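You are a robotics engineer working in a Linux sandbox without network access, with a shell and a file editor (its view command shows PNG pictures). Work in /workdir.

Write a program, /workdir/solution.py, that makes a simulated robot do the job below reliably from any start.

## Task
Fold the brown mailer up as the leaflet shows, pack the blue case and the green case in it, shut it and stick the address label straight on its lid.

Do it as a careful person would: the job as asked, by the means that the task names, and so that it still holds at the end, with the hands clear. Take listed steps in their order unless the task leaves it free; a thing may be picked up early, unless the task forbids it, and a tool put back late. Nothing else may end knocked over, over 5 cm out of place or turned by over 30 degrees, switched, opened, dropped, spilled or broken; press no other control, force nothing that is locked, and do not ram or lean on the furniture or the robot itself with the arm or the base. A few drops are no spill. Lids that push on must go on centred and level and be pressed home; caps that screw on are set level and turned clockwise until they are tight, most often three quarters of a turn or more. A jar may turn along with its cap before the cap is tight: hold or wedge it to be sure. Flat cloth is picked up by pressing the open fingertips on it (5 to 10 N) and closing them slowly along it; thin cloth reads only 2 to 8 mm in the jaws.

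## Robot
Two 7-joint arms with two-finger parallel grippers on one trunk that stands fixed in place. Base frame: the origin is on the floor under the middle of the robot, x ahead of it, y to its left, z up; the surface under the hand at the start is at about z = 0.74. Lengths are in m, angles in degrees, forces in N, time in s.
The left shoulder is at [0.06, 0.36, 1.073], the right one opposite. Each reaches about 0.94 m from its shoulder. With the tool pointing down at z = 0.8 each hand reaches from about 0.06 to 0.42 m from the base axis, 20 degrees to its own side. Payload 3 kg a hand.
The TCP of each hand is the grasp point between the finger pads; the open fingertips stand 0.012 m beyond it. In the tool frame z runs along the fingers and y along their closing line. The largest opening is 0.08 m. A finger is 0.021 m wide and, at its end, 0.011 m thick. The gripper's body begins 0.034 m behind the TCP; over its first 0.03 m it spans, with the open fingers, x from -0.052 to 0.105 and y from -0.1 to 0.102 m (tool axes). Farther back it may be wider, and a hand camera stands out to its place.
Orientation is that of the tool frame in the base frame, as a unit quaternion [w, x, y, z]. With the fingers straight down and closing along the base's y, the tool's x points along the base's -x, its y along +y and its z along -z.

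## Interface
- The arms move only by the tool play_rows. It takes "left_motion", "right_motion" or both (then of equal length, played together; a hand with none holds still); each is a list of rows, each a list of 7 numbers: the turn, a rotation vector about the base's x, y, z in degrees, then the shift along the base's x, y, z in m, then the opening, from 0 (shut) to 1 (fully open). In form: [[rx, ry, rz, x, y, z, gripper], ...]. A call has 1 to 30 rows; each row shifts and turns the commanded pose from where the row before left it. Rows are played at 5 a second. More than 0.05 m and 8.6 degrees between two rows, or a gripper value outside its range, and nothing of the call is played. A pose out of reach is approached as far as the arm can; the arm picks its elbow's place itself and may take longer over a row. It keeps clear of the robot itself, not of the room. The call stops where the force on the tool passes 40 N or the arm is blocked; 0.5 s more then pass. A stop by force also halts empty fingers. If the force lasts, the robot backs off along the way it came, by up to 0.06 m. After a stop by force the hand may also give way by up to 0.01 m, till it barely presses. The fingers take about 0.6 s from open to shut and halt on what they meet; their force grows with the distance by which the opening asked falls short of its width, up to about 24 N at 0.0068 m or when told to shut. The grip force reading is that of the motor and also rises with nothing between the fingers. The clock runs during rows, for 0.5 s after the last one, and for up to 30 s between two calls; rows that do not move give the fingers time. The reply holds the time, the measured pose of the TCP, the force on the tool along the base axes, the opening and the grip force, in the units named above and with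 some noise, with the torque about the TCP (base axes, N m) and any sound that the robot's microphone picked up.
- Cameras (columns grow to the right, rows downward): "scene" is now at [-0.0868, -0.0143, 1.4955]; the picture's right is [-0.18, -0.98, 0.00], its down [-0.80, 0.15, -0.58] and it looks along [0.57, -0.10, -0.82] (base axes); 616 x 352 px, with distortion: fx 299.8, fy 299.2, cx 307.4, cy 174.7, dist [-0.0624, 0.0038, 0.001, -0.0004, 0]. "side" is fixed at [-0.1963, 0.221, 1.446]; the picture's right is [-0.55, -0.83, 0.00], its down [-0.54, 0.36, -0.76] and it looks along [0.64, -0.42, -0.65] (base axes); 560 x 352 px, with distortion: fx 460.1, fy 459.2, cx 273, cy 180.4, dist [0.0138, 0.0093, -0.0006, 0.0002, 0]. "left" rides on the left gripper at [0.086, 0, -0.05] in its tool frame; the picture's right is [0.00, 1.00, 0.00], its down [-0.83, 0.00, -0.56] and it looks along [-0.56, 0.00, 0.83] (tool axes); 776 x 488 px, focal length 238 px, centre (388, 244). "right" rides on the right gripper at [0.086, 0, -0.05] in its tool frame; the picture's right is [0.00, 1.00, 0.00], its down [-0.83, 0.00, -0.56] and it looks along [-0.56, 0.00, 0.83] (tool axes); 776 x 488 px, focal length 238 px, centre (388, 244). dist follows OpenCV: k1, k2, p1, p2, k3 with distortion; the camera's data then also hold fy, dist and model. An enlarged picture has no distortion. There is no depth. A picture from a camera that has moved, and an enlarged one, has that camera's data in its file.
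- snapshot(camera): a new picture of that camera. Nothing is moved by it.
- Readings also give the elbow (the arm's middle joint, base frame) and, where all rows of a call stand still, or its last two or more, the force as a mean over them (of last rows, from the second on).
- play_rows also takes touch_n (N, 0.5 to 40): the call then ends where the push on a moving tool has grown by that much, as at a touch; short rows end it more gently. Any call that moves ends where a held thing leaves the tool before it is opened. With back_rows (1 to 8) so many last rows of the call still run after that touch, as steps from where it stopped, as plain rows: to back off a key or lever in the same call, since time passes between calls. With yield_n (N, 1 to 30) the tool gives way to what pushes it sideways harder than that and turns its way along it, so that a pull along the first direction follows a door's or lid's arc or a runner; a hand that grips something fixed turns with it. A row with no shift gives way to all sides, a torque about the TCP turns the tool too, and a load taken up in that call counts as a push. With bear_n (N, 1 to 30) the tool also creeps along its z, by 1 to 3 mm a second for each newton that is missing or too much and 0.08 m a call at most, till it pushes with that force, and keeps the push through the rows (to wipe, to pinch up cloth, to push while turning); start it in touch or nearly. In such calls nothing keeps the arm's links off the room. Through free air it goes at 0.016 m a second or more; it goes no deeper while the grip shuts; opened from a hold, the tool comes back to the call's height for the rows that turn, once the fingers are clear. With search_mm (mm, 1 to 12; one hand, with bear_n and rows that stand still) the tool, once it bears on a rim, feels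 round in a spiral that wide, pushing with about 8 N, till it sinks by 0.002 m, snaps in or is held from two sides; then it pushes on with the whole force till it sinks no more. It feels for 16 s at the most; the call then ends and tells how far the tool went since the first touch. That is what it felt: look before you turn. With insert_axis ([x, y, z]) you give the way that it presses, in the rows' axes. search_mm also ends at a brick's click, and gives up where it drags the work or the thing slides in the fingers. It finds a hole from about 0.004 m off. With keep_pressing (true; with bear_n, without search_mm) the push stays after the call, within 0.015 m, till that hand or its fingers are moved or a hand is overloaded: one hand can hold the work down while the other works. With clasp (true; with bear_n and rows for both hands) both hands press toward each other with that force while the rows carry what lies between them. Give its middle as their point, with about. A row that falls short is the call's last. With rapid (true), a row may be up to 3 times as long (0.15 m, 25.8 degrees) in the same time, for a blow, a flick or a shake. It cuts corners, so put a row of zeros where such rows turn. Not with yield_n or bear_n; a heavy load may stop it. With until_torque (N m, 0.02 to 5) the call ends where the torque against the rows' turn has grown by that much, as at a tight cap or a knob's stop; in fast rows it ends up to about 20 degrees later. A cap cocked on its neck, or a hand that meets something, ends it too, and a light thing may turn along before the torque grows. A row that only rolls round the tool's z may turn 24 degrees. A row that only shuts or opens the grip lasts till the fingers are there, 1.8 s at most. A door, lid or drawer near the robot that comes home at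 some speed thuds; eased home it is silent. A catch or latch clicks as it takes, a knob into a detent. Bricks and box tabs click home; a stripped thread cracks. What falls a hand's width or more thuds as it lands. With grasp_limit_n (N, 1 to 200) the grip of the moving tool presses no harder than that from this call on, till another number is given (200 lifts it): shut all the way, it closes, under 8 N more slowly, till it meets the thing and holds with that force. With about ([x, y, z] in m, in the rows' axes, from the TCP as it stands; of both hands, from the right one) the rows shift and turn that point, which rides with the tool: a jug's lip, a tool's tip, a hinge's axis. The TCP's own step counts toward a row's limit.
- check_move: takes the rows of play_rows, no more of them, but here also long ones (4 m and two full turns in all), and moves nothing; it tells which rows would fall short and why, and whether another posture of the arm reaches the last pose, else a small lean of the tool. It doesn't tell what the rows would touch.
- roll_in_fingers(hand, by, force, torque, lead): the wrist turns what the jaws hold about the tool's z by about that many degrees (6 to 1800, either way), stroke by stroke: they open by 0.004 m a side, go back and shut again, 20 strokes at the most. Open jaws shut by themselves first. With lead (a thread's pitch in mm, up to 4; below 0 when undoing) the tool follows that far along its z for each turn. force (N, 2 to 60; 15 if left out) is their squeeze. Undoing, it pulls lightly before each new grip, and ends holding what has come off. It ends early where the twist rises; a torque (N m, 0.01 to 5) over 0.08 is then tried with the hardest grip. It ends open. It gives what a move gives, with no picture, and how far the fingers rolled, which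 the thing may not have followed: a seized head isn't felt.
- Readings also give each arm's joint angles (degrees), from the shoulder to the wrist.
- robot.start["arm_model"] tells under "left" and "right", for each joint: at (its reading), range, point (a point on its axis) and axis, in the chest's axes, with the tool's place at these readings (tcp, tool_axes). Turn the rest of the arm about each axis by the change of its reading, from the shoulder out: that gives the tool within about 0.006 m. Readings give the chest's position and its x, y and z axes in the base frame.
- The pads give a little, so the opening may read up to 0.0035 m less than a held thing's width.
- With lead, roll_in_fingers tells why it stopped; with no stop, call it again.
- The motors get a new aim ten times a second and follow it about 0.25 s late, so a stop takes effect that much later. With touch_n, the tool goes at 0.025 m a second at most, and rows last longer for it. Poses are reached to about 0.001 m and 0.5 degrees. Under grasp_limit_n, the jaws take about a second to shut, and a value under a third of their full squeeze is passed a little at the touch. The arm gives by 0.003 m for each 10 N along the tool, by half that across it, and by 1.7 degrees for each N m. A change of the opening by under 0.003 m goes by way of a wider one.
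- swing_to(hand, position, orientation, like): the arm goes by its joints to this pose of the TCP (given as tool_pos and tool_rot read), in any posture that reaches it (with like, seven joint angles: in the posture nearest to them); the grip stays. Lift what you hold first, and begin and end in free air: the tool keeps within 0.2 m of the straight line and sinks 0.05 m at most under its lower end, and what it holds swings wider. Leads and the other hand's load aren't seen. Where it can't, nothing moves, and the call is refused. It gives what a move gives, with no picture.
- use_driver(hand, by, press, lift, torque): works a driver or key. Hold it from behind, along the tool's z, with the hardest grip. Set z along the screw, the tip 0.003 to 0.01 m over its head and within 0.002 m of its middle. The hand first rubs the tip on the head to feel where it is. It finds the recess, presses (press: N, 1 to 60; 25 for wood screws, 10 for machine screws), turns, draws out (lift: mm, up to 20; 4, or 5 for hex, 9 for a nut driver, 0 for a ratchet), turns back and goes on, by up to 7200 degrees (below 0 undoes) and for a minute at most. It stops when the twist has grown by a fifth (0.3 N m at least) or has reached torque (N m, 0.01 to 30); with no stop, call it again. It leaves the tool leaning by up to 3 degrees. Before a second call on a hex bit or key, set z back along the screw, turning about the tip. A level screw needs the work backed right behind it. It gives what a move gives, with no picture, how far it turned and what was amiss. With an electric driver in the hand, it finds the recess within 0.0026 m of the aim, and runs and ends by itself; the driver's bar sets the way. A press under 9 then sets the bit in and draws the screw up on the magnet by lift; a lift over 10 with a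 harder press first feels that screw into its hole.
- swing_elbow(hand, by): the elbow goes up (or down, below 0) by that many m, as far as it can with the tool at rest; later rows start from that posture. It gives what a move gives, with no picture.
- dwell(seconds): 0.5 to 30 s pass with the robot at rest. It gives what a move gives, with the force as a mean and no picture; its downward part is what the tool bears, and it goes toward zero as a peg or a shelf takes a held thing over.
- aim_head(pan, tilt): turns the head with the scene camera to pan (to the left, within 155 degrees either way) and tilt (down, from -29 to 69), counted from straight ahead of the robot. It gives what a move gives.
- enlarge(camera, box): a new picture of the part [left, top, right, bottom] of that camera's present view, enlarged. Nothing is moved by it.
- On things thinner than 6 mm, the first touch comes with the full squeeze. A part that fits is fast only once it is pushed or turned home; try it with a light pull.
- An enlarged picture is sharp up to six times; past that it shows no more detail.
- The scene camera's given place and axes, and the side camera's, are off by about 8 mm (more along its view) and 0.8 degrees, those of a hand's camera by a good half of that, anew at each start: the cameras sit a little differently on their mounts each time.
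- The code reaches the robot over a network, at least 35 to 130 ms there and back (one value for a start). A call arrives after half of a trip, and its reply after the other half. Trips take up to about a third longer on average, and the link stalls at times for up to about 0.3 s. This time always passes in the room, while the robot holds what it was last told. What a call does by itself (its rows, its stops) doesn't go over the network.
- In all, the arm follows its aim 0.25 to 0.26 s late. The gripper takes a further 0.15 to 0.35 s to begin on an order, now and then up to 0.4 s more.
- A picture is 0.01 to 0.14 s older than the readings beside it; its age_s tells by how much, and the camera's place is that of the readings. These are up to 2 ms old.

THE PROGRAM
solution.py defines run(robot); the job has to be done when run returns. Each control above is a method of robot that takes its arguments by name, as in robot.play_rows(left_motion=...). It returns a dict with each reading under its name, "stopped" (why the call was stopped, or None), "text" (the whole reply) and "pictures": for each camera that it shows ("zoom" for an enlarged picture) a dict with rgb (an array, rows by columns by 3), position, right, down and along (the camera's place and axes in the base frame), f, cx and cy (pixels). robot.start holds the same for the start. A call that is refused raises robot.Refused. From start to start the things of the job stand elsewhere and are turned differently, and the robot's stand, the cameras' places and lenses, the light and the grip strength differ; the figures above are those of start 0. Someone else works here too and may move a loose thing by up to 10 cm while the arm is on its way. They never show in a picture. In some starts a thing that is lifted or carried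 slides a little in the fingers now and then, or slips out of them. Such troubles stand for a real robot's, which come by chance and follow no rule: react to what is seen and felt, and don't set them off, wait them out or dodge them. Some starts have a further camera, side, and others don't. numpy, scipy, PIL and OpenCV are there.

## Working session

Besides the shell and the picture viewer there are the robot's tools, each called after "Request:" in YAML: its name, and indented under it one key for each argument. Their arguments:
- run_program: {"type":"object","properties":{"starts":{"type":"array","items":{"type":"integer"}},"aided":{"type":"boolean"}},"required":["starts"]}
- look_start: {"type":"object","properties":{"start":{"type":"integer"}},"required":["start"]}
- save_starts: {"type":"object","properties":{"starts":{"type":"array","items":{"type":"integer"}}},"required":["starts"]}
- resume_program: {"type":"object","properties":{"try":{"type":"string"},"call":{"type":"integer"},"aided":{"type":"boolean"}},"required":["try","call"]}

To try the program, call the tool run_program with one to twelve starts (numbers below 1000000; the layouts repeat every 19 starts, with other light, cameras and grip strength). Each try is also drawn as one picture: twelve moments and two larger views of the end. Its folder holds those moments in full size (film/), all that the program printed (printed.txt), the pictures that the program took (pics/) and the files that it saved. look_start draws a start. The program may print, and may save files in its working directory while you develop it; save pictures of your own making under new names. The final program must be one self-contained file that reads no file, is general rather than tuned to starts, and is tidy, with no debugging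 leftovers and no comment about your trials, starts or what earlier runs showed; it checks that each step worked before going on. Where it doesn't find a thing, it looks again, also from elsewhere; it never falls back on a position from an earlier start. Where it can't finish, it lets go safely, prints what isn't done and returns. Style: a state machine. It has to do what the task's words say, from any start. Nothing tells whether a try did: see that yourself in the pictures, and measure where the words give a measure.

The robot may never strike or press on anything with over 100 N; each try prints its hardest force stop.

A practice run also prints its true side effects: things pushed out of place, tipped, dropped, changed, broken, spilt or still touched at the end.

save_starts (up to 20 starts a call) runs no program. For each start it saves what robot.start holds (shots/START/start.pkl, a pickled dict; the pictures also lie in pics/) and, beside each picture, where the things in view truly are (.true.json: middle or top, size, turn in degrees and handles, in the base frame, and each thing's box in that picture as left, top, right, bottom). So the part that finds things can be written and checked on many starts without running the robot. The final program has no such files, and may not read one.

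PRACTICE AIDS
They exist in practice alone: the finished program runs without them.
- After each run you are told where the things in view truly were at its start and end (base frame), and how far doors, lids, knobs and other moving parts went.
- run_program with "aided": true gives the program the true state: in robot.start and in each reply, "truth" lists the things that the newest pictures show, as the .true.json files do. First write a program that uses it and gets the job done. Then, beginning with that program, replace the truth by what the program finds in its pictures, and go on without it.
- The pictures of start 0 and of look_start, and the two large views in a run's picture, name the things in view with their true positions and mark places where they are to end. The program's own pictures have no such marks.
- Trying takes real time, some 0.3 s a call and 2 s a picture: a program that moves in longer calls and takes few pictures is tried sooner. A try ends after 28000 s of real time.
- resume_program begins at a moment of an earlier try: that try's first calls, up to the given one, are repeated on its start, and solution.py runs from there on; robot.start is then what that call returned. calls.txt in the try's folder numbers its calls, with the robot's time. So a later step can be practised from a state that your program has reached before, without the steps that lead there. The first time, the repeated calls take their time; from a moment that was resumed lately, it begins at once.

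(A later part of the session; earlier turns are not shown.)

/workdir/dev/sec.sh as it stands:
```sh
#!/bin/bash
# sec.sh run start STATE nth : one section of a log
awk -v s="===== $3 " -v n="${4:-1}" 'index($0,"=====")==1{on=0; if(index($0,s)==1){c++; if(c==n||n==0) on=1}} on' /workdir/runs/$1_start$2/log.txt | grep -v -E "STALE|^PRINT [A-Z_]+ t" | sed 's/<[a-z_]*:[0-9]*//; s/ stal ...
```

```bash
cd /workdir/dev; mkdir -p ../data/067; for k in 2 5 8 11 12 13 14 16 19 23 25 28; do cp -r ../runs/067_start$k ../data/067/ 2>/dev/null; done; du -sh ../data; for k in 2 5 14 8 11; do echo "== $k"; ./sec.sh 067 $k LEFT_FLAP 0 250 | awk '/ bear:/{last=$0} /raise_flap:11[0-9][0-9] L/{s=$0; sub(/.*p\[/,"[",s); sub(/ w.*/,"",s); split(s,a,"[] []"); if(a[4]+0>36){ if(!n){sub(/.*p\[/,"[",last); sub(/ w.*/,"",last); printf "%s > ", last}; n=1; printf "%s ", s}} /PEEK/{s=$0; sub(/.*#[0-9]* /,"",s); sub(/ at .*/,"",s); gsub(/(r[a-z]*|bw|lid|tuck)=[-0-9.]* ?/,"",s); printf "{%s} ", s} /look/{if(n){print ""}; n=0}' | tr -s ' ' | cut -c1-330; done
```

```text
2.8G	../data
== 2
[-177 0 14.5] F[-3 0 2] > [-173 0 43.9] F[-3 0 0] {liw=7.2 lwt=7.7 low=6.3} [-161 1 60.5] F[0 0 0] {liw=-0.7 lwt=-0.6 low=0.6} [-139 -0 66.1] F[-1 1 0] {lwt=-0.6 low=0.6 liw=-0.7} [-119 0 70.6] F[ 0 0 -1] [-157 0 87.2] F[0 0 0] 
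[-178 -1 14.9] F[-4 -1 2] > [-164 -1 57.6] F[0 0 0] {liw=-0.8 lwt=-0.8 low=0.8} [-144 -1 67.5] F[1 0 0] {lwt=-0.8 low=0.8 liw=-0.8} [-122 -0 71.5] F[ 0 -1 0] [-159 -1 87.5] F[ 0 -1 0] 
[-177 1 13.6] F[-3 -1 2] > [-165 1 57.1] F[0 0 0] {liw=-0.3 lwt=-0.4 low=0.3} [-144 0 68.2] F[0 0 0] {lwt=-0.4 low=0.3 liw=-0.3} [-123 1 75.0] F[0 0 0] [-161 2 90.6] F[ 0 0 -1] 
[-177 0 14.8] F[-6 0 2] > [-173 0 44.5] F[-5 -1 1] {liw=8.7 lwt=9.0 low=4.7} [-154 -1 55.6] F[ 1 -2 1] {lwt=-0.3 liw=-0.3 low=0.4} [-134 -0 61.0] F[-1 0 1] {lwt=-0.3 low=0.4 liw=-0.3} [-112 0 66.1] F[-1 0 0] [-150 0 82.8] F[0 0 0] 
[-178 -1 14.3] F[-4 -3 3] > [-162 0 57.6] F[0 0 0] {liw=-0.9 lwt=-0.8 low=0.8} [-140 -1 66.0] F[0 0 0] {lwt=-0.8 low=0.8 liw=-0.9} [-120 -2 72.2] F[ 0 -1 1] [-157 -1 88.5] F[1 0 0] 
[-185 -0 14.7] F[-2 -1 6] > [-168 1 40.6] F[ 0 -1 0] {liw=-0.9 lwt=-0.7 low=0.8} [-151 -0 54.9] F[1 0 2] {lwt=-0.7 liw=-0.9 low=0.8} [-132 0 61.7] F[0 0 0] {lwt=-0.7 low=0.8 liw=-0.9} [-111 -0 67.1] F[ 0 -1 0] [-148 -1 83.6] F[-1 0 0] 
== 5
[-178 2 14.7] F[-3 1 2] > [-172 1 42.1] F[-4 0 0] {liw=7.5 lwt=7.9 low=5.4} [-159 0 58.5] F[-1 0 0] {lwt=-0.6 liw=-0.7 low=0.6} [-138 1 64.0] F[ 0 -1 0] {lwt=-0.6 low=0.6 liw=-0.7} [-117 1 70.1] F[ 0 -1 -1] [-158 2 86.6] F[0 0 0] 
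[-178 1 15.7] F[-4 0 1] > [-163 0 56.5] F[0 0 0] {liw=-0.5 lwt=-0.5 low=0.5} [-141 -0 69.0] F[ 0 -1 0] {lwt=-0.5 low=0.5 liw=-0.5} [-121 1 72.5] F[1 0 0] [-159 -0 87.1] F[-1 0 0] 
[-178 -1 14.0] F[-3 -2 4] > [-164 0 57.3] F[0 0 0] {liw=-0.2 lwt=-0.4 low=0.3} [-143 -0 70.1] F[-1 -1 1] {lwt=-0.4 low=0.3 liw=-0.2} [-122 1 73.2] F[0 0 0] [-159 1 88.3] F[ 0 -1 0] 
[-177 -1 13.9] F[-7 -2 7] > [-172 -1 43.1] F[-4 1 0] {liw=8.9 lwt=9.2 low=4.0} [-157 -1 57.4] F[1 0 0] {lwt=-0.7 liw=-0.6 low=0.9} [-135 -2 61.8] F[-1 0 1] {lwt=-0.7 low=0.9 liw=-0.6} [-115 -2 67.1] F[ 0 0 -1] [-154 -2 82.4] F[0 0 0] 
[-177 1 14.6] F[-5 1 2] > [-163 2 57.0] F[ 1 -1 0] {liw=-0.8 lwt=-0.6 low=0.9} [-139 0 66.8] F[-1 0 0] {lwt=-0.6 low=0.9 liw=-0.8} [-120 1 72.5] F[ 0 -1 0] [-157 1 87.8] F[ 0 1 -1] 
[-177 1 14.5] F[-2 1 3] > [-173 -2 44.6] F[-3 0 1] {liw=6.6 lwt=7.3 low=6.1} [-161 -0 60.1] F[0 0 0] {liw=-0.5 lwt=-0.3 low=0.6} [-141 1 66.7] F[ 0 -1 -1] {lwt=-0.3 low=0.6 liw=-0.5} [-119 -0 71.9] F[ 0 -1 0] [-158 -2 87.9] F[ 0 -1 0] 
== 14
[-179 1 15.4] F[-4 -1 1] > [-174 -1 42.8] F[-4 0 1] {liw=7.9 lwt=8.3 low=5.0} [-158 1 57.2] F[-1 0 -1] {lwt=-0.2 liw=-0.1 low=0.5} [-137 0 64.5] F[0 0 1] {lwt=-0.2 low=0.5 liw=-0.1} [-116 -1 67.9] F[ 0 -1 0] [-154 -1 85.5] F[1 1 1] 
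[-179 1 14.8] F[-5 0 2] > [-167 1 56.6] F[-4 1 1] {liw=0.0 lwt=1.2 low=0.1} [-143 1 68.6] F[0 0 0] {lwt=-0.0 low=0.5 liw=-1.1} [-121 -0 72.5] F[0 0 1] [-161 -1 88.2] F[ 0 -1 0] 
[-179 1 15.8] F[-2 0 -1] > [-166 0 58.3] F[-1 0 0] {liw=-0.6 lwt=0.3 low=0.1} [-144 1 68.6] F[0 0 0] {lwt=0.3 low=0.1 liw=-0.6} [-123 0 75.2] F[0 0 0] [-163 -0 92.7] F[0 0 0] 
[-178 1 15.4] F[-5 2 3] > [-173 2 42.5] F[-4 0 1] {liw=9.4 lwt=10.7 low=3.2} [-157 2 57.6] F[0 0 0] {lwt=0.2 liw=-0.8 low=0.2} [-136 1 60.8] F[0 0 0] {lwt=0.2 low=0.2 liw=-0.8} [-113 1 66.2] F[0 0 1] [-151 1 82.1] F[0 1 0] 
[-178 0 14.5] F[-4 0 5] > [-163 -1 55.4] F[0 0 0] {liw=-1.1 lwt=0.2 low=0.7} [-141 -0 66.3] F[-1 -1 1] {lwt=0.2 low=0.7 liw=-1.1} [-121 -0 69.5] F[ 0 -1 0] [-157 0 87.5] F[0 0 0] 
[-178 0 14.3] F[-4 -2 4] > [-175 -0 42.8] F[-3 -1 0] {liw=6.5 lwt=8.4 low=5.5} [-159 -1 57.0] F[ 0 1 -1] {lwt=0.7 liw=-0.5 low=-0.0} [-141 1 64.9] F[0 0 0] {lwt=0.7 low=-0.0 liw=-0.5} [-119 1 71.7] F[0 0 1] [-158 1 85.8] F[1 1 0] 
== 8
[-176 1 14.4] F[-6 -1 2] > [-171 0 43.9] F[-3 0 0] {liw=7.7 lwt=8.1 low=5.6} [-156 -1 56.8] F[-1 -1 0] {lwt=-0.4 liw=-0.4 low=0.4} [-135 1 63.1] F[-1 0 0] {lwt=-0.4 low=0.4 liw=-0.4} [-115 -0 68.6] F[ 0 -1 1] [-153 -1 84.7] F[0 1 1] 
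[-178 -0 14.7] F[-3 1 2] > [-163 -0 56.6] F[ 0 -1 0] {liw=-0.5 lwt=-0.7 low=0.9} [-141 0 68.2] F[-1 -1 -1] {lwt=-0.7 low=0.9 liw=-0.5} [-119 1 72.1] F[0 0 1] [-158 0 87.7] F[ 0 -1 -1] 
[-177 1 15.3] F[-4 0 3] > [-165 0 57.0] F[-6 0 1] {liw=13.8 lwt=14.3 low=6.4} [-144 1 70.8] F[1 0 1] {lwt=1.6 liw=-0.5 low=-0.0} [-125 0 75.9] F[ 0 -1 0] [-163 -0 92.5] F[0 0 0] 
[-176 1 14.6] F[-5 -4 3] > [-171 1 43.4] F[-4 0 0] {liw=9.3 lwt=11.8 low=3.4} [-159 2 58.4] F[-4 -1 1] {liw=17.1 lwt=24.9 low=1.8} [-143 2 70.6] F[-2 0 0] {liw=16.5 lwt=46.4 low=1.1} [-121 0 76.5] F[-1 -1 1] [-159 1 92.2] F[ 1 -1 0] 
== 11
[-177 0 15.4] F[-5 0 2] > [-172 -1 43.1] F[-3 1 1] {liw=8.0 lwt=8.4 low=5.2} [-159 1 59.5] F[0 0 0] {lwt=-0.8 liw=-0.8 low=0.7} [-139 -0 65.2] F[0 0 0] {lwt=-0.7 low=0.7 liw=-0.8} [-117 -0 69.0] F[ 0 -1 0] [-153 1 86.2] F[-1 0 -1] 
[-177 -1 15.8] F[-5 0 4] > [-162 -1 58.4] F[0 0 0] {liw=-0.4 lwt=-0.5 low=0.7} [-140 0 67.8] F[0 0 0] {lwt=-0.5 low=0.7 liw=-0.4} [-120 -0 71.3] F[1 0 0] [-159 1 90.7] F[0 0 0] 
[-177 -2 14.4] F[-4 0 4] > [-164 -2 56.7] F[0 0 0] {liw=-0.3 lwt=-0.4 low=0.8} [-144 -3 68.2] F[1 0 0] {lwt=-0.4 liw=-0.3 low=0.8} [-123 -2 71.9] F[ 0 -1 0] [-160 -2 88.5] F[ 1 -1 1] 
[-179 -1 14.9] F[0 0 0] > [-172 -1 43.4] F[-5 -1 1] {liw=9.6 lwt=10.0 low=4.3} [-160 -1 60.7] F[-3 1 1] {liw=16.2 lwt=25.9 low=2.5} [-143 -2 70.1] F[-2 -1 1] {liw=15.6 lwt=48.0 low=0.7} [-121 -1 76.3] F[-2 0 2] [-160 1 92.7] F[1 1 0] 
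```

```bash
cd /workdir/dev; ls; wc -l core.py kin.py shape.py sight.py eyes.py fold.py job.py dbg.py consts.py; ls /workdir/data
```

```text
c1.py
clear.py
consts.py
core.py
data.py
dbg.py
e32.py
e40.py
e41.py
e42.py
e50.py
ed.py
eyes.py
fold.py
g.py
job.py
kin.py
lay.py
lib.py
lk.py
m.py
mk.sh
mo.py
mock.py
mont.py
off.py
old
old65
old66
ortho.py
p
pipe.py
pr.sh
pv.py
rp.py
rs.py
sec.sh
shape.py
sight.py
smoke.py
st1.py
stub.py
sum.sh
t.py
t1.py
t10.py
t2.py
t3.py
t4.py
t5.py
t6.py
t7.py
t8.py
t9.py
v1.py
v2.py
v3.py
v4.py
v5.py
v6.py
v7.py
v8.py
v9.py
   251 core.py
   117 kin.py
    41 shape.py
   280 sight.py
   259 eyes.py
   632 fold.py
   372 job.py
    87 dbg.py
     2 consts.py
  2041 total
064_start11
064_start13
064_start16
064_start2
064_start4
064_start6
064_start8
064_start9
065_start0
065_start11
065_start14
065_start16
065_start2
065_start4
065_start5
065_start6
065_start8
065_start9
067
```

```bash
cd /workdir/dev; cat fold.py
```

```text
# ---------------------------------------------------------------- the moves of one hand

CRUISE = 240.0  # height of the fingertips on the way
BITE = 22.0     # how far the fingers reach past a flap's edge
ROOF = 124.0    # bend of the tuck while the lid comes down
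ROOF_X = 15.0   # where the fingers take the lid
TIPPED = 28.0   # bend of the lid when the fingers take it
NUDGED = 104.0  # how far the lid is pushed to set the back wall upright
DRAGGED = 0.8   # the share of the fingers' way that a dragged blank follows
# the legs of a flap's way up: the slope of the push on its edge, and the flap's angle row by row
GENTLE = ((0, (0.5, 1.2, 2.2, 3.5, 5, 7, 9, 11, 13, 16, 19, 22, 25, 28)), (30, range(31, 47, 3)), (50, range(49, 65, 3)))
BRISK = ((10, (0.7, 2, 4, 7, 11, 16, 22, 29, 36, 43)), (45, (48, 53, 58, 64)))
SWEEP = ((33, 12), (33, 2), (32, -8), (30, -16), (26, -22), (20, -24), (13, -23), (5, -20), (-4, -18), (-11, -15))


class Worker:
    """The moves are written for the right hand at the mailer's right end, and mirrored for the left hand."""

    def __init__(self, hands, eyes, hand):
        self.hands, self.eyes, self.hand = hands, eyes, hand
        self.side = 1 if hand == "right" else -1
        self.holding = None

    @property
    def site(self):
        return self.eyes.site.facing(self.side)

    @property
    def aim(self):
        return self.hands.aim[self.hand]

    @property
    def width(self):
        return self.hands.width(self.hand)

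    def grip(self, *place):
        return self.site.grip(*place)

    def move(self, *path, **options):
        self.hands.move(self.hand, *path, **options)

    def bear(self, newtons, rest=3, toward=DOWN, **options):
        self.move(self.aim, rest=rest, bear_n=newtons, insert_axis=toward.tolist(), **options)

    def look(self):
        self.eyes.check_mailer()

    def foresee(self, goals, mishaps=()):
        """Tells the eyes which creases are about to be bent; of a pair, the one at this hand's end is meant."""
        self.eyes.foresee({name if name in self.eyes.angles else f"{self.hand} {name}": goal for name, goal in goals.items()}, mishaps)

    def side_angles(self):
        """The angle of this end's outer wall, and the bend from there to the inner wall."""
        outer, top, inner = (self.eyes.angles[f"{self.hand} {part}"] for part in SIDE_PARTS)
        return outer, top + inner

    @staticmethod
    def overhead(pose):
        return pose.raised(max(0.0, CRUISE + TIP - (pose.p[2] - TABLE) / MM))

    def rise(self, width):
        """Goes up to the cruising height; if the other arm is in the way, it first makes way to its own side."""
        def up():
            return [self.overhead(self.aim), self.overhead(self.aim).opened(width)]

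        if self.hands.play({self.hand: up()}):
            self.move(self.aim.shifted(vec(0, -0.08 * self.side, 0)))
            self.move(*up())

    def fly_over(self, pose, *later):
        """Goes to the cruising height over a pose, in a posture that suits the later poses too."""
        self.rise(pose.width)
        self.hands.swing(self.hand, self.overhead(pose), pose, *later, self.overhead((pose, *later)[-1]))

    def travel(self, pose, *later):
        self.fly_over(pose, *later)
        self.move(pose)

    def is_near(self, pose):
        return np.linalg.norm(turn_between(self.aim.R, pose.R)) < 8 and np.linalg.norm(self.aim.p - pose.p) < 0.2

    def approach(self, pose, *later):
        """Goes straight to a pose if the hand is already turned for it, else by way of the cruising height."""
        if not self.is_near(pose):
            self.fly_over(pose, *later)
        self.move(pose)

    def rest(self, ahead=0.43, aside=0.34):
        """Waits beside the work, with the camera looking at it."""
        self.let_go()
        pose = Site(vec(ahead, -aside * self.side, TABLE), -90, self.side).grip((0, 0, 270), DOWN, vec(1, -1, 0), FULL_OPENING)
        if np.linalg.norm(self.aim.p - pose.p) > 0.01 or np.linalg.norm(turn_between(self.aim.R, pose.R)) > 3:
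            self.fly_over(pose)

    def draw_off(self):
        """Loosens the fingers and takes them out of whatever they were doing."""
        self.hands.take_over(self.hand)
        self.holding = None
        loose = self.aim.opened(min(FULL_OPENING, self.width + 8))
        for pose in (loose, loose.backed(50), loose.backed(50).raised(30)):
            self.hands.play({self.hand: [pose]}, step=12, rest=1, grasp_limit_n=200)

    def land(self, pose):
        """Comes down to just over a pose and feels for the surface."""
        self.move(pose.raised(3), step=4, rest=2)
        self.bear(4, rest=5)

    # ---- holding

    HOLDS = {"base": ((70, 50, CARD + 4.4), leaning(OUTWARD, 30), OUTWARD, 76),
             "lid": ((59, 150, CARD + 5), leaning(OUTWARD, 35), OUTWARD, 40),
             "flap": ((143, 0, CARD + 4.4), leaning(OUTWARD, 30), OUTWARD, 68),
             "wall": ((68, -6, RIM_Z + 7), leaning(OUTWARD, 70) * cos(9) + BACK * sin(9), leaning(OUTWARD, 160), 46),
             "wall's front": ((68, -23, RIM_Z + 7), leaning(OUTWARD, 70) * cos(9) + BACK * sin(9), leaning(OUTWARD, 160), 20),
             "wall's edge": ((78, 0, RIM_Z + 8.6), leaning(OUTWARD, 80), UP, 52)}

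    def hold(self, part):
        """Pins the mailer down with the fingertips, unless they already do."""
        if self.holding == part and self.hands.force(self.hand)[2] > 12:
            return
        place, again = self.HOLDS[part], self.holding == part
        self.let_go()
        if not again:
            self.fly_over(self.grip(*place))
            self.look()
            self.move(self.overhead(self.grip(*place).backed(40)))
        self.move(self.grip(*place).raised(16).backed(40))
        self.look()
        self.move(self.grip(*place).raised(16))
        self.holding = part
        self.land(self.grip(*place))
        self.bear(12, rest=2)
        self.bear(24, rest=4, keep_pressing=True)

    def let_go(self):
        part, self.holding = self.holding, None
        if part:
            self.move(self.aim.raised(20), self.aim.raised(20).backed(40))

    def draw(self, goal):
        """Presses both fingertips on the flat side flap and draws the mailer to that site."""
        def tips(site, z=CARD):
            return site.facing(self.side).grip((168, 0, z), DOWN, OUTWARD, 54)

        self.travel(tips(self.site, 90), tips(self.site), tips(goal))
        self.look()
        self.move(tips(self.site, 20), step=25)
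        self.land(tips(self.site))
        self.bear(9)
        start, end, pressed = tips(self.site), tips(goal), self.aim
        self.hands.play({self.hand: [Pose(pressed.p + (end.p - start.p) / DRAGGED, end.R, end.width)]}, step=3, swing=1, bear_n=9)
        self.eyes.foresee_move(pressed.p, (self.aim.p - pressed.p) * DRAGGED, turn_between(pressed.R, self.aim.R)[2] * DRAGGED)
        self.move(self.aim.raised(90))
        self.look()

    # ---- front and back walls

    def raise_flap(self, flap, newtons, lift):
        """Stands a flat flap up with one pad pressed against its edge, so that it stays half raised."""
        length = flap.length

        def beside():
            return self.grip(flap.at(length + 7, 1), leaning(flap.outward, 4), OUTWARD if flap.outward[1] else FRONT, 60, flap.outward, 30)

        self.approach(beside().raised(45), beside(), beside().raised(length).shifted(self.site.vector(-flap.outward) * length * MM))
        self.look()
        self.move(beside().raised(17))
        self.land(beside())
        self.foresee(flap.raised)
        inward, support = self.site.vector(-flap.outward), self.hands.force(self.hand)[2]
        self.move(self.aim.raised(GIVE * support + 0.5) if support > 2 else beside().raised(-2), rest=1)
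        for _ in range(4):
            before = self.hands.measured(self.hand).p
            self.bear(3.5, rest=6, toward=inward)
            if (self.hands.measured(self.hand).p - before) @ inward < 1.2 * MM:
                break
        for seating in (9, 2.5) if support > 2 else ():
            self.bear(seating, rest=4)
        self.bear(newtons, rest=4, toward=inward)
        start = self.aim

        def arc(angle, beyond=0.0):
            radius = length + beyond
            return start.raised(radius * sin(angle)).shifted(inward * (length - radius * cos(angle)) * MM)

        for slope, angles in lift:
            push = inward * cos(slope) - UP * sin(slope)
            self.move(*[arc(angle) for angle in angles], bear_n=newtons, insert_axis=push.tolist())
            crept = self.aim.p - arc(angles[-1]).p
            if crept @ push > 10 * MM:
                return self.move(self.aim.raised(25).shifted(-inward * 15 * MM))
            start = start.shifted(crept)
        self.move(arc(74, -1), arc(84, -1), step=6)
        self.move(arc(70, 5), arc(55, 14), arc(55, 14).raised(15), step=20)

    def pinch_tuck(self, *later):
        """Stands the half-raised tuck up with one pad and pinches it."""
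        def pad(out, up, width=60):
            return self.grip((8, TUCK_Y + out, up + HINGE_Z), leaning(OUTWARD, 10), OUTWARD, width, BACK, width / 2)

        self.travel(pad(TUCK + 6, 70), pad(TUCK + 6, 4), *later)
        self.look()
        self.foresee({"tuck flap": 40})
        self.move(pad(TUCK + 6, 20))
        self.move(pad(TUCK + 6, 4), pad(TUCK - 2, 4), step=5)
        self.move(*[pad(TUCK * cos(a) - 1, TUCK * sin(a) - low) for a, low in ((26, 14), (34, 14), (42, 14), (50, 15), (60, 18))], step=5)
        self.move(*[pad(out, TUCK - BITE, width) for out, width in ((17, 52), (13, 44), (9, 36), (6, 28), (4, 20), (3, 12), (1, 2))], step=6)
        self.pinch("tuck flap")

    def pinch(self, name):
        self.move(self.aim.opened(0), rest=1)
        if not 0.5 < self.width < 5:
            raise Trouble(f"the {name} is not between the fingers")

    def draw_back_wall(self):
        """Draws lid and back wall over the base by the tuck, so that the wall stays standing."""
        def drawn(angle, radius=WALL + LID + 1):
            lean, reach = np.interp(angle, [70, 155], [0, 10]), TUCK - BITE - HINGE_Z
            return self.grip((8, WALL_Y + radius * cos(angle) - reach * sin(lean), HINGE_Z + radius * sin(angle) + reach * cos(lean)),
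                             turn(OUTWARD, lean) @ leaning(OUTWARD, 10), OUTWARD, 0)

        self.pinch_tuck(drawn(80), drawn(150), drawn(84))
        self.foresee({"back wall": 68, "lid": 8, "tuck flap": 0})
        self.move(*[drawn(a) for a in range(10, 151, 10)], step=20, rest=1)
        self.move(*[drawn(a, WALL + LID) for a in (135, 120, 100, 84)], step=30)
        self.move(self.aim.opened(40), rest=1)
        self.move(self.aim.raised(45))

    def outside(self, end, out, up, x=32):
        """The fingers' sides that far outside the crease of the back wall (`end` is 1) or of the front wall (-1)."""
        lean = np.interp(out, [-12, 2], [8, 22]) if end > 0 else 8
        return self.grip((x, end * (WALL_Y + 9 + out), up), leaning(BACK * end, lean), BACK * end, 10)

    def on_wall(self, end, angle, radius=42, x=32):
        return self.outside(end, radius * cos(angle) + HINGE_Z * sin(angle), HINGE_Z + radius * sin(angle) - HINGE_Z * cos(angle), x)

    def crease_wall(self, end):
        """Pushes the front or back wall far over the base, so that it springs back nearly upright."""
        away = self.outside(end, *((90, 45) if end > 0 else (62, 50)))
        self.travel(away, self.on_wall(end, 149, 52), away)
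        self.look()
        ears = {f"{hand} {'back' if end > 0 else 'front'} ear": -14 for hand in HANDS}
        self.foresee(ears | ({"back wall": 82, "lid": 5, "left lid wing": 0, "right lid wing": 0} if end > 0 else {"front wall": 83}))
        way = ((40, 38),) if end > 0 else ((62, 22), (58, 10), (50, 13), (44, 21), (36, 28), (26, 35))
        self.move(*[self.outside(end, *at) for at in way + ((14, 42),)], step=10)
        self.move(*[self.on_wall(end, *at) for at in ((90, 47), (105, 50), (120, 52), (135, 53), (143, 53), (149, 53))], step=8, rest=2)
        self.bear(15)
        self.bear(30, rest=8)
        self.move(*[self.on_wall(end, a, 52) for a in (140, 120, 100, 80)], self.outside(end, 30, 50), away, step=20)

    def nudge_back_wall(self):
        """Pushes the lid, and the back wall with it, a little past upright; the wall then stays as upright as its crease allows."""
        def tips(slope, out=0):
            return self.grip((32, WALL_Y + 10 + (WALL + LID) * cos(slope) + out, (WALL + LID) * sin(slope)), leaning(BACK, 10), BACK, 10)

        def behind():
            slope = min(self.eyes.slopes())
            return tips(slope, TUCK * cos(slope - 12) + 12)

        self.travel(behind().raised(80), behind(), tips(NUDGED))
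        self.look()
        away, slope = behind(), min(self.eyes.slopes())
        self.foresee({"back wall": 85})
        self.move(away.raised(80), away, step=25)
        self.move(*map(tips, np.linspace(slope, NUDGED, 5)), step=10, rest=1)
        self.move(tips(90), tips(80), tips(74), step=10)
        self.move(tips(70).raised(80), step=25)

    def square_front_wall(self):
        """Pushes the front wall upright with the shut fingers."""
        def pad(out):
            return self.grip((10, -WALL_Y - HINGE_Z - out, 42), leaning(FRONT, 15), OUTWARD, 0, BACK, FINGER)

        self.travel(pad(32).raised(30), pad(0))
        self.look()
        self.move(pad(32), pad(42 * cos(self.eyes.angles["front wall"]) + 2), step=10)
        self.foresee({"front wall": 86})
        self.move(pad(-3), step=2, rest=2)
        self.move(pad(32), pad(32).raised(30), step=15)

    # ---- ears and side walls

    def at_ear(self, end, x, y, width, inner=False):
        """The jaws, or the `inner` finger, that far outside an ear's crease. `end` is 1 at the back, -1 at the front."""
        return self.grip((EAR_X + x, end * (WALL_Y + 6 + y), 35), leaning(OUTWARD, 68), UP, width, FRONT * end, inner * (width + FINGER) / 2)

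    def fold_ear(self, end):
        """Sweeps an ear round with one finger, then squeezes it against its wall."""
        jaws, finger = partial(self.at_ear, end), partial(self.at_ear, end, width=46, inner=True)
        name = "back ear" if end > 0 else "front ear"
        self.approach(jaws(33, -WALL_Y, 46).backed(25), finger(33, 32), jaws(-11, 0, 46))
        self.move(finger(33, 32).backed(25))
        self.look()
        self.foresee({name: 92})
        self.move(finger(33, 32))
        self.move(*[finger(*at) for at in SWEEP], step=7)
        if np.linalg.norm(self.hands.force(self.hand)) > 12:
            self.foresee({name: 55})
            raise Trouble(f"the {name} is jammed")
        self.move(*[jaws(-11, y, width) for y, width in ((6, 32), (1, 22), (-2, 14), (-3, 6.5))], rest=4)
        self.move(*[jaws(*at) for at in ((-11, -6, 26), (-10, -10, 42), (-4, -12, 52), (10, -12, 52))], step=6)
        self.move(self.aim.backed(50))

    def roll_side(self):
        """Rolls a half-raised side flap over the ears with one finger and presses its tab home. Tells whether it clicked."""
< truncated lines 308-340 >
...34, 40, 42, 12), (38, 31, 38, 6), (44, 25, 32, 0))], step=5)
        return self.latch_side()

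    def latch_side(self):
        """Squeezes the two side walls together while the palm presses on them."""
        def jaws(x, z, width):
            return self.grip((x, -10, z), DOWN, FRONT, width)

        def clicked():
            return "click" in self.hands.heard[before:]

        before = len(self.hands.heard)
        self.move(*[jaws(x, 23, width) for x, width in ((72, 31), (75, 24), (78, 17), (79, 13))])
        for squeeze in (3, 6, 3):
            self.move(jaws(80, 23, 0), rest=1)
            self.move(self.aim, rest=4, grasp_limit_n=squeeze)
            self.hands.play({self.hand: [jaws(80, 18, 0)]}, step=2)
            for palm in (10, 18, 26):
                if self.hands.play({self.hand: [self.aim]}, rest=5, bear_n=palm, insert_axis=DOWN.tolist()) or palm > 15 and clicked():
                    break
            self.hands.play({self.hand: [self.aim.opened(15)]}, rest=2, grasp_limit_n=200)
            self.move(jaws(80, 23, 15))
            if clicked():
                break
        self.move(jaws(76, 23, 36), rest=1)
        self.move(jaws(66, 30, 60), jaws(62, 55, 70), jaws(62, 80, 70), step=10)
        return clicked()

    # ---- cases

    def take_case(self, last_seen, find, offset, *later):
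        """Grips a case that far from its middle and lifts it. `find` looks for it and gives its site."""
        def jaws(case, z, width=72):
            return case.grip((offset, 0, z), DOWN, OUTWARD, width)

        self.fly_over(jaws(last_seen, 0), *later)
        self.move(self.overhead(jaws(find(), 0)))
        self.move(jaws(find(), 110))
        case = find()
        self.move(jaws(case, 110), jaws(case, 30))
        self.move(jaws(case, 3), step=10)
        self.move(jaws(case, 3, 0), rest=2)
        self.carry(self.aim.raised(28), step=10)

    def carry(self, *path, step=25):
        self.move(*path, step=step, patience=0)
        if not 46 < self.width < 56:
            raise Trouble("the case is not between the fingers")

    def park_case(self, place, offset):
        def jaws(z, width=0):
            return place.grip((offset, 0, z), DOWN, OUTWARD, width)

        self.carry(jaws(31), jaws(16))
        self.move(jaws(4), step=4, patience=0)
        self.move(jaws(4, 72), rest=1)
        self.move(jaws(110, 72))

    def pack_case(self):
        """Lowers the held case between the walls; the hand's body nudges the lid back."""
        def jaws(y, z, width=0, x=0):
            return self.grip((x, y, z), leaning(FRONT, 10), OUTWARD, width)

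        self.carry(self.aim.raised(55), jaws(-60, 86, x=170), jaws(-60, 86))
        with suppress(Lost):
            self.look()
        self.foresee({"lid": -14})
        self.carry(jaws(-55, 84), jaws(3, 80), jaws(3, 70), step=8)
        self.move(jaws(3, 52), step=4, patience=0)
        self.move(jaws(3, 52, 57), rest=2)
        self.move(jaws(3, 76, 57), jaws(-55, 84, 57), jaws(-55, 130, 57), step=15)

    # ---- lid

    def fold_wing(self):
        """Sweeps a wing of the lid round with one finger, then squeezes it flat on the lid."""
        along = leaning(OUTWARD, 67)

        def finger(x, y):
            return self.grip((WING_X + x, y, 104), along, UP, 56, FRONT, (56 + FINGER) / 2)

        def jaws(x, y, width):
            return self.grip((WING_X + x, y, 104), along, UP, width)

        def start():
            back, lid = self.eyes.slopes()
            return finger(35, WALL_Y + WALL * cos(back) + 50 * cos(lid) + 24)

        self.approach(start().backed(45))
        self.look()
        self.move(start())
        self.foresee({"lid wing": 98, "lid": 0})
        self.move(*[finger(*at) for at in ((35, 50), (35, 30), (34, 12), (30, 0))], step=9)
        self.move(*[finger(*at) for at in ((20, -4), (8, -2), (-8, 4), (-19, 14), (-26, 22))], step=7)
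        self.move(*[jaws(-26, y, width) for y, width in ((50, 42), (47, 28), (45, 14), (45, 0))], rest=3)
        self.move(*[jaws(*at) for at in ((-26, 42, 26), (-22, 38, 48), (-10, 32, 70), (10, 32, 76))], step=6)
        self.move(self.aim.backed(65))

    def crease_tuck(self):
        """Pinches the tuck of the open lid and bends it forward about its crease."""
        def jaws(slope, lean, width=0):
            reach = TUCK - BITE
            return self.grip((36, WALL_Y + (WALL + LID) * cos(slope) - reach * sin(lean), HINGE_Z + (WALL + LID) * sin(slope) + reach * cos(lean)),
                             leaning(FRONT, lean), OUTWARD, width)

        def slope():
            back, lid = self.eyes.slopes()
            return (WALL * back + LID * lid) / (WALL + LID)

        self.travel(jaws(slope(), 0, 80).raised(50), jaws(56, 66), jaws(78, 38))
        self.look()
        self.move(jaws(slope(), 0, 80).raised(50), jaws(slope(), 0, 80), step=20)
        self.pinch("tuck flap")
        taut = dict(bear_n=3, insert_axis=self.site.vector((0, cos(62), sin(62))).tolist())
        way = [jaws(*stage) for stage in zip(np.linspace(slope(), 56, 10), np.linspace(0, 66, 10))]
        self.foresee({"tuck flap": 52, "lid": 5})
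        self.move(*way, swing=4, **taut)
        self.move(jaws(64, 48), jaws(74, 40), jaws(78, 38))
        self.move(jaws(78, 38, 36), rest=1)
        self.move(self.aim.backed(45))

    @staticmethod
    def on_lid(back, lid, out=LID, tuck=0, on_tuck=0):
        """A point on the outside of the lid or its tuck; `back` and `lid` are the slopes of back wall and lid."""
        def along(angle):
            return vec(0, cos(angle), sin(angle))

        return vec(ROOF_X, WALL_Y, HINGE_Z) + WALL * along(back) + out * along(lid) + on_tuck * along(lid + tuck) + HINGE_Z * along(lid + tuck - 90)

    def roof_points(self, back, lid, tuck):
        """Where one fingertip touches the tuck, clear of the front wall, and the other the lid."""
        return self.on_lid(back, lid, LID, tuck, min(30, self.on_lid(back, lid)[2] - RIM_Z - 7)), self.on_lid(back, lid, LID - 42)

    def astride(self, front, rear):
        return self.grip((front + rear) / 2, np.cross(rear - front, OUTWARD), OUTWARD, np.linalg.norm(rear - front))

    def reopen_lid(self):
        """Pushes a half-shut lid back by the tuck's edge, so that it can be shut anew."""
        def pad(lid, gap=0):
            edge = self.on_lid(self.eyes.slopes()[0], lid, LID, self.eyes.angles["tuck flap"], TUCK)
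            return self.grip(edge + FRONT * gap + DOWN * 16, DOWN, OUTWARD, FULL_OPENING, FRONT, FULL_OPENING / 2)

        self.travel(pad(self.eyes.slopes()[1], 14).raised(60), pad(64))
        self.look()
        slope = self.eyes.slopes()[1]
        self.foresee({"lid": 15})
        self.move(pad(slope, 14).raised(60), pad(slope, 14), *map(pad, np.linspace(slope, 64, 9)), step=12)
        self.move(pad(80, 5), pad(100, 10), pad(115, 14), pad(115, 14).raised(60), step=20)

    def tip_lid(self):
        """Pushes the lid forward by its tuck and bends the tuck in, till both lie between the fingertips. Returns their slopes."""
        def roof(lid, tuck):
            return self.astride(*self.roof_points(back, lid, tuck))

        def pushing(lid, tuck, width=56):
            return self.grip(self.roof_points(back, lid, tuck)[0], leaning(BACK, 22), OUTWARD, width, FRONT, width / 2)

        back = 88
        self.travel(pushing(90, 45).raised(70), roof(115, 110), roof(155, ROOF), self.astride(vec(ROOF_X, -56, 76), vec(ROOF_X, 0, 61)))
        self.look()
        (back, lid), tuck = self.eyes.slopes(), self.eyes.angles["tuck flap"]
        tipped = max(lid + 3, back + TIPPED)
        self.move(pushing(lid - 8, tuck).raised(45), pushing(lid - 8, tuck).raised(8))
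        self.foresee({"lid": tipped - back, "back wall": back, "tuck flap": 90})
        early = ((lid - 2, tuck), (max(lid, tipped - 8), tuck + 8), (tipped - 2, tuck + 18))
        self.move(*[pushing(*stage) for stage in early], step=7)
        self.move(*[pushing(tipped, bend, width) for bend, width in zip(np.linspace(tuck + 24, 104, 4), (56, 54, 52, 50))], step=5)
        self.move(roof(tipped, 110), roof(tipped + 3, ROOF), rest=2)
        return back, tipped + 3

    def tuck_in(self, back, lid):
        """Takes the lid down till the tuck is behind the front wall; the front finger then makes way, and the other presses it home."""
        def released(lid, front):
            return self.astride(vec(ROOF_X, *front), self.roof_points(back, lid, 90)[1])

        self.foresee({"lid": 180 - back}, {"tuck flap": -10})
        slopes = np.linspace(lid, 164, 18)
        way = [self.roof_points(back, *stage) for stage in zip(slopes, np.interp(slopes, [150, 164], [ROOF, 108]))]
        self.move(*[self.astride(*points) for points in way], step=5, swing=3)
        self.move(*[released(*stage) for stage in zip(np.linspace(164, 169, 6), np.linspace(way[-1][0][1:], (-54, 74), 6))], step=4, swing=3)
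        self.move(*[released(slope, (-54, 74)) for slope in (173, 177)], step=3, swing=3)
        self.bear(10, rest=8)
        self.move(self.aim.raised(15), step=4)
        self.move(self.aim.raised(60))

    def press_lid(self):
        """Presses the lid home near its front edge."""
        def tips(lid):
            return self.grip(self.on_lid(self.eyes.slopes()[0], lid, LID - 20), DOWN, OUTWARD, 0)

        self.travel(tips(self.eyes.slopes()[1]).raised(40), tips(180))
        self.look()
        self.foresee({"lid": 180 - self.eyes.slopes()[0], "tuck flap": 88})
        self.move(tips(180).raised(40), step=10)
        self.hands.play({self.hand: [tips(180).raised(3)]}, step=3, touch_n=12)
        self.bear(16, rest=10)
        self.move(self.aim.raised(15), step=4)
        self.move(self.aim.raised(60))

    # ---- label

    @staticmethod
    def pad_at(site, y, z, beyond, pitch, skew, width):
        """The pose in which the point `beyond` mm past the near fingertip lies at (0, y, z); `skew` swings the hand to the left."""
        across, down = vec(0, sin(pitch), cos(pitch)), vec(0, cos(pitch), -sin(pitch))
        return site.grip(vec(0, y, z) - beyond * down, turn(across, -skew) @ down, INWARD, width, -across, width / 2)

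    def take_label(self, find):
        """Bends the label's free end up with one pad, pinches it and peels it off. Returns the hand's skew."""
        arm = self.hands.arms[self.hand]

        def lifted(label, skew, angle=0, width=60):
            return self.pad_at(label, -LABEL_THIRD * (0.5 + cos(angle)), FEEDER_Z + LABEL_THIRD * sin(angle), -15, 60, skew, width)

        def beside(label, skew):
            return lifted(label, skew).shifted(lifted(label, skew, 0, 44).p - lifted(label, skew).p)

        def way(skew):
            return [beside(label, skew).backed(30).raised(45), beside(label, skew), lifted(label, skew).raised(90)]

        label = find()
        skew = min((0, 10, 20, 30, 40), key=lambda skew: arm.effort(way(skew)) + arm.effort(self.label_way(skew)) + skew / 100)
        self.rise(60)
        self.hands.swing(self.hand, *way(skew))
        self.move(beside(find(), skew).backed(30).raised(10))
        label = find()
        self.move(beside(label, skew).backed(25), beside(label, skew), step=8, rest=1)
        for angle, width in ((0, 44), (20, 30), (40, 16), (60, 0)):
            self.move(lifted(label, skew, angle, width), rest=1, patience=0)
        self.move(*[self.aim.shifted(label.vector(by) * MM) for by in ((0, 4, 22), (0, 10, 60))], step=5, patience=0)
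        return skew

    def over_lid(self, skew, height, pitch=60, width=0):
        """The pose in which the held label's bend is that high over its place on the lid."""
        return self.pad_at(self.eyes.label_place(), -LABEL_THIRD / 2, RIM_Z + height, 7, pitch, skew, width)

    def label_way(self, skew):
        return [self.over_lid(skew, *stage) for stage in ((110, 60), (25, 60), (14, 110), (180, 110))]

    def lay_label(self, skew):
        """Lays the label's far end on the lid, pins it with one finger and draws the other off the glue."""
        bend_at = partial(self.over_lid, skew)
        self.move(self.aim.shifted(vec(0, 0.04, 0.03)), patience=0)
        self.hands.swing(self.hand, *self.label_way(skew))
        with suppress(Lost):
            self.look()
        self.move(bend_at(110), bend_at(60), step=15, patience=0)
        self.look()
        self.move(bend_at(48), bend_at(25), bend_at(16, 72), bend_at(14, 90), bend_at(14, 110), step=5, swing=5, patience=0)
        self.move(bend_at(14, 110, 22), rest=2)
        self.bear(3, rest=8)
        self.bear(9, rest=4)
        away = -self.site.vector((0, sin(110), cos(110))) * MM
        for width in (30, 38, 48, 60):
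            self.move(self.aim.shifted(away * (width - self.aim.width) / 2).opened(width), rest=2, bear_n=9, insert_axis=DOWN.tolist())
        self.move(self.aim.raised(40), step=5)

    def press_label(self, label):
        """Presses the label down all over with the shut fingertips."""
        for y in (0, -LABEL_THIRD, LABEL_THIRD):
            for x in (-12, 12):
                pose = label.grip((x, y, RIM_Z), DOWN, OUTWARD, 0)
                self.approach(pose.raised(25))
                self.land(pose)
                self.bear(10)
                self.move(pose.raised(25))
        self.move(self.aim.raised(60))


def drag(hands, eyes, places, shift, by):
    """Presses shut fingertips on the blank at these places from its middle, and shifts and turns them about it."""
    middle = eyes.site.point(MIDDLE)
    poses = {worker.hand: Site(middle + place, 0).grip((0, 0, CARD), DOWN, vec(0, -worker.side, 0), 0) for worker, place in places.items()}
    if not all(worker.is_near(poses[worker.hand]) for worker in places):
        for worker in places:
            worker.rise(0)
        for worker in places:
            worker.fly_over(poses[worker.hand])
    hands.move_both({hand: [pose.raised(90)] for hand, pose in poses.items()})
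    eyes.check_mailer()
    if np.linalg.norm(eyes.site.point(MIDDLE) - middle) > 20 * MM:
        return
    hands.move_both({hand: [pose.raised(16)] for hand, pose in poses.items()}, step=25)
    hands.move_both({hand: [pose.raised(3)] for hand, pose in poses.items()}, step=4, rest=2)
    hands.move_both({hand: [hands.aim[hand]] for hand in poses}, rest=5, bear_n=4)
    pressed = np.array([worker.aim.p for worker in places])
    hands.play({worker.hand: [worker.aim.shifted(shift * part + turn(UP, by * part) @ place - place) for part in np.linspace(0, 1, 9)]
                for worker, place in places.items()}, step=3, bear_n=8)
    went = np.linalg.norm([worker.aim.p for worker in places] - pressed, axis=1).sum()
    part = DRAGGED * went / sum(np.linalg.norm(shift + turn(UP, by) @ place - place) for place in places.values())
    eyes.foresee_move(middle, shift * part, by * part)
    hands.move_both({hand: [hands.aim[hand].raised(90)] for hand in poses})
    eyes.check_mailer()
```

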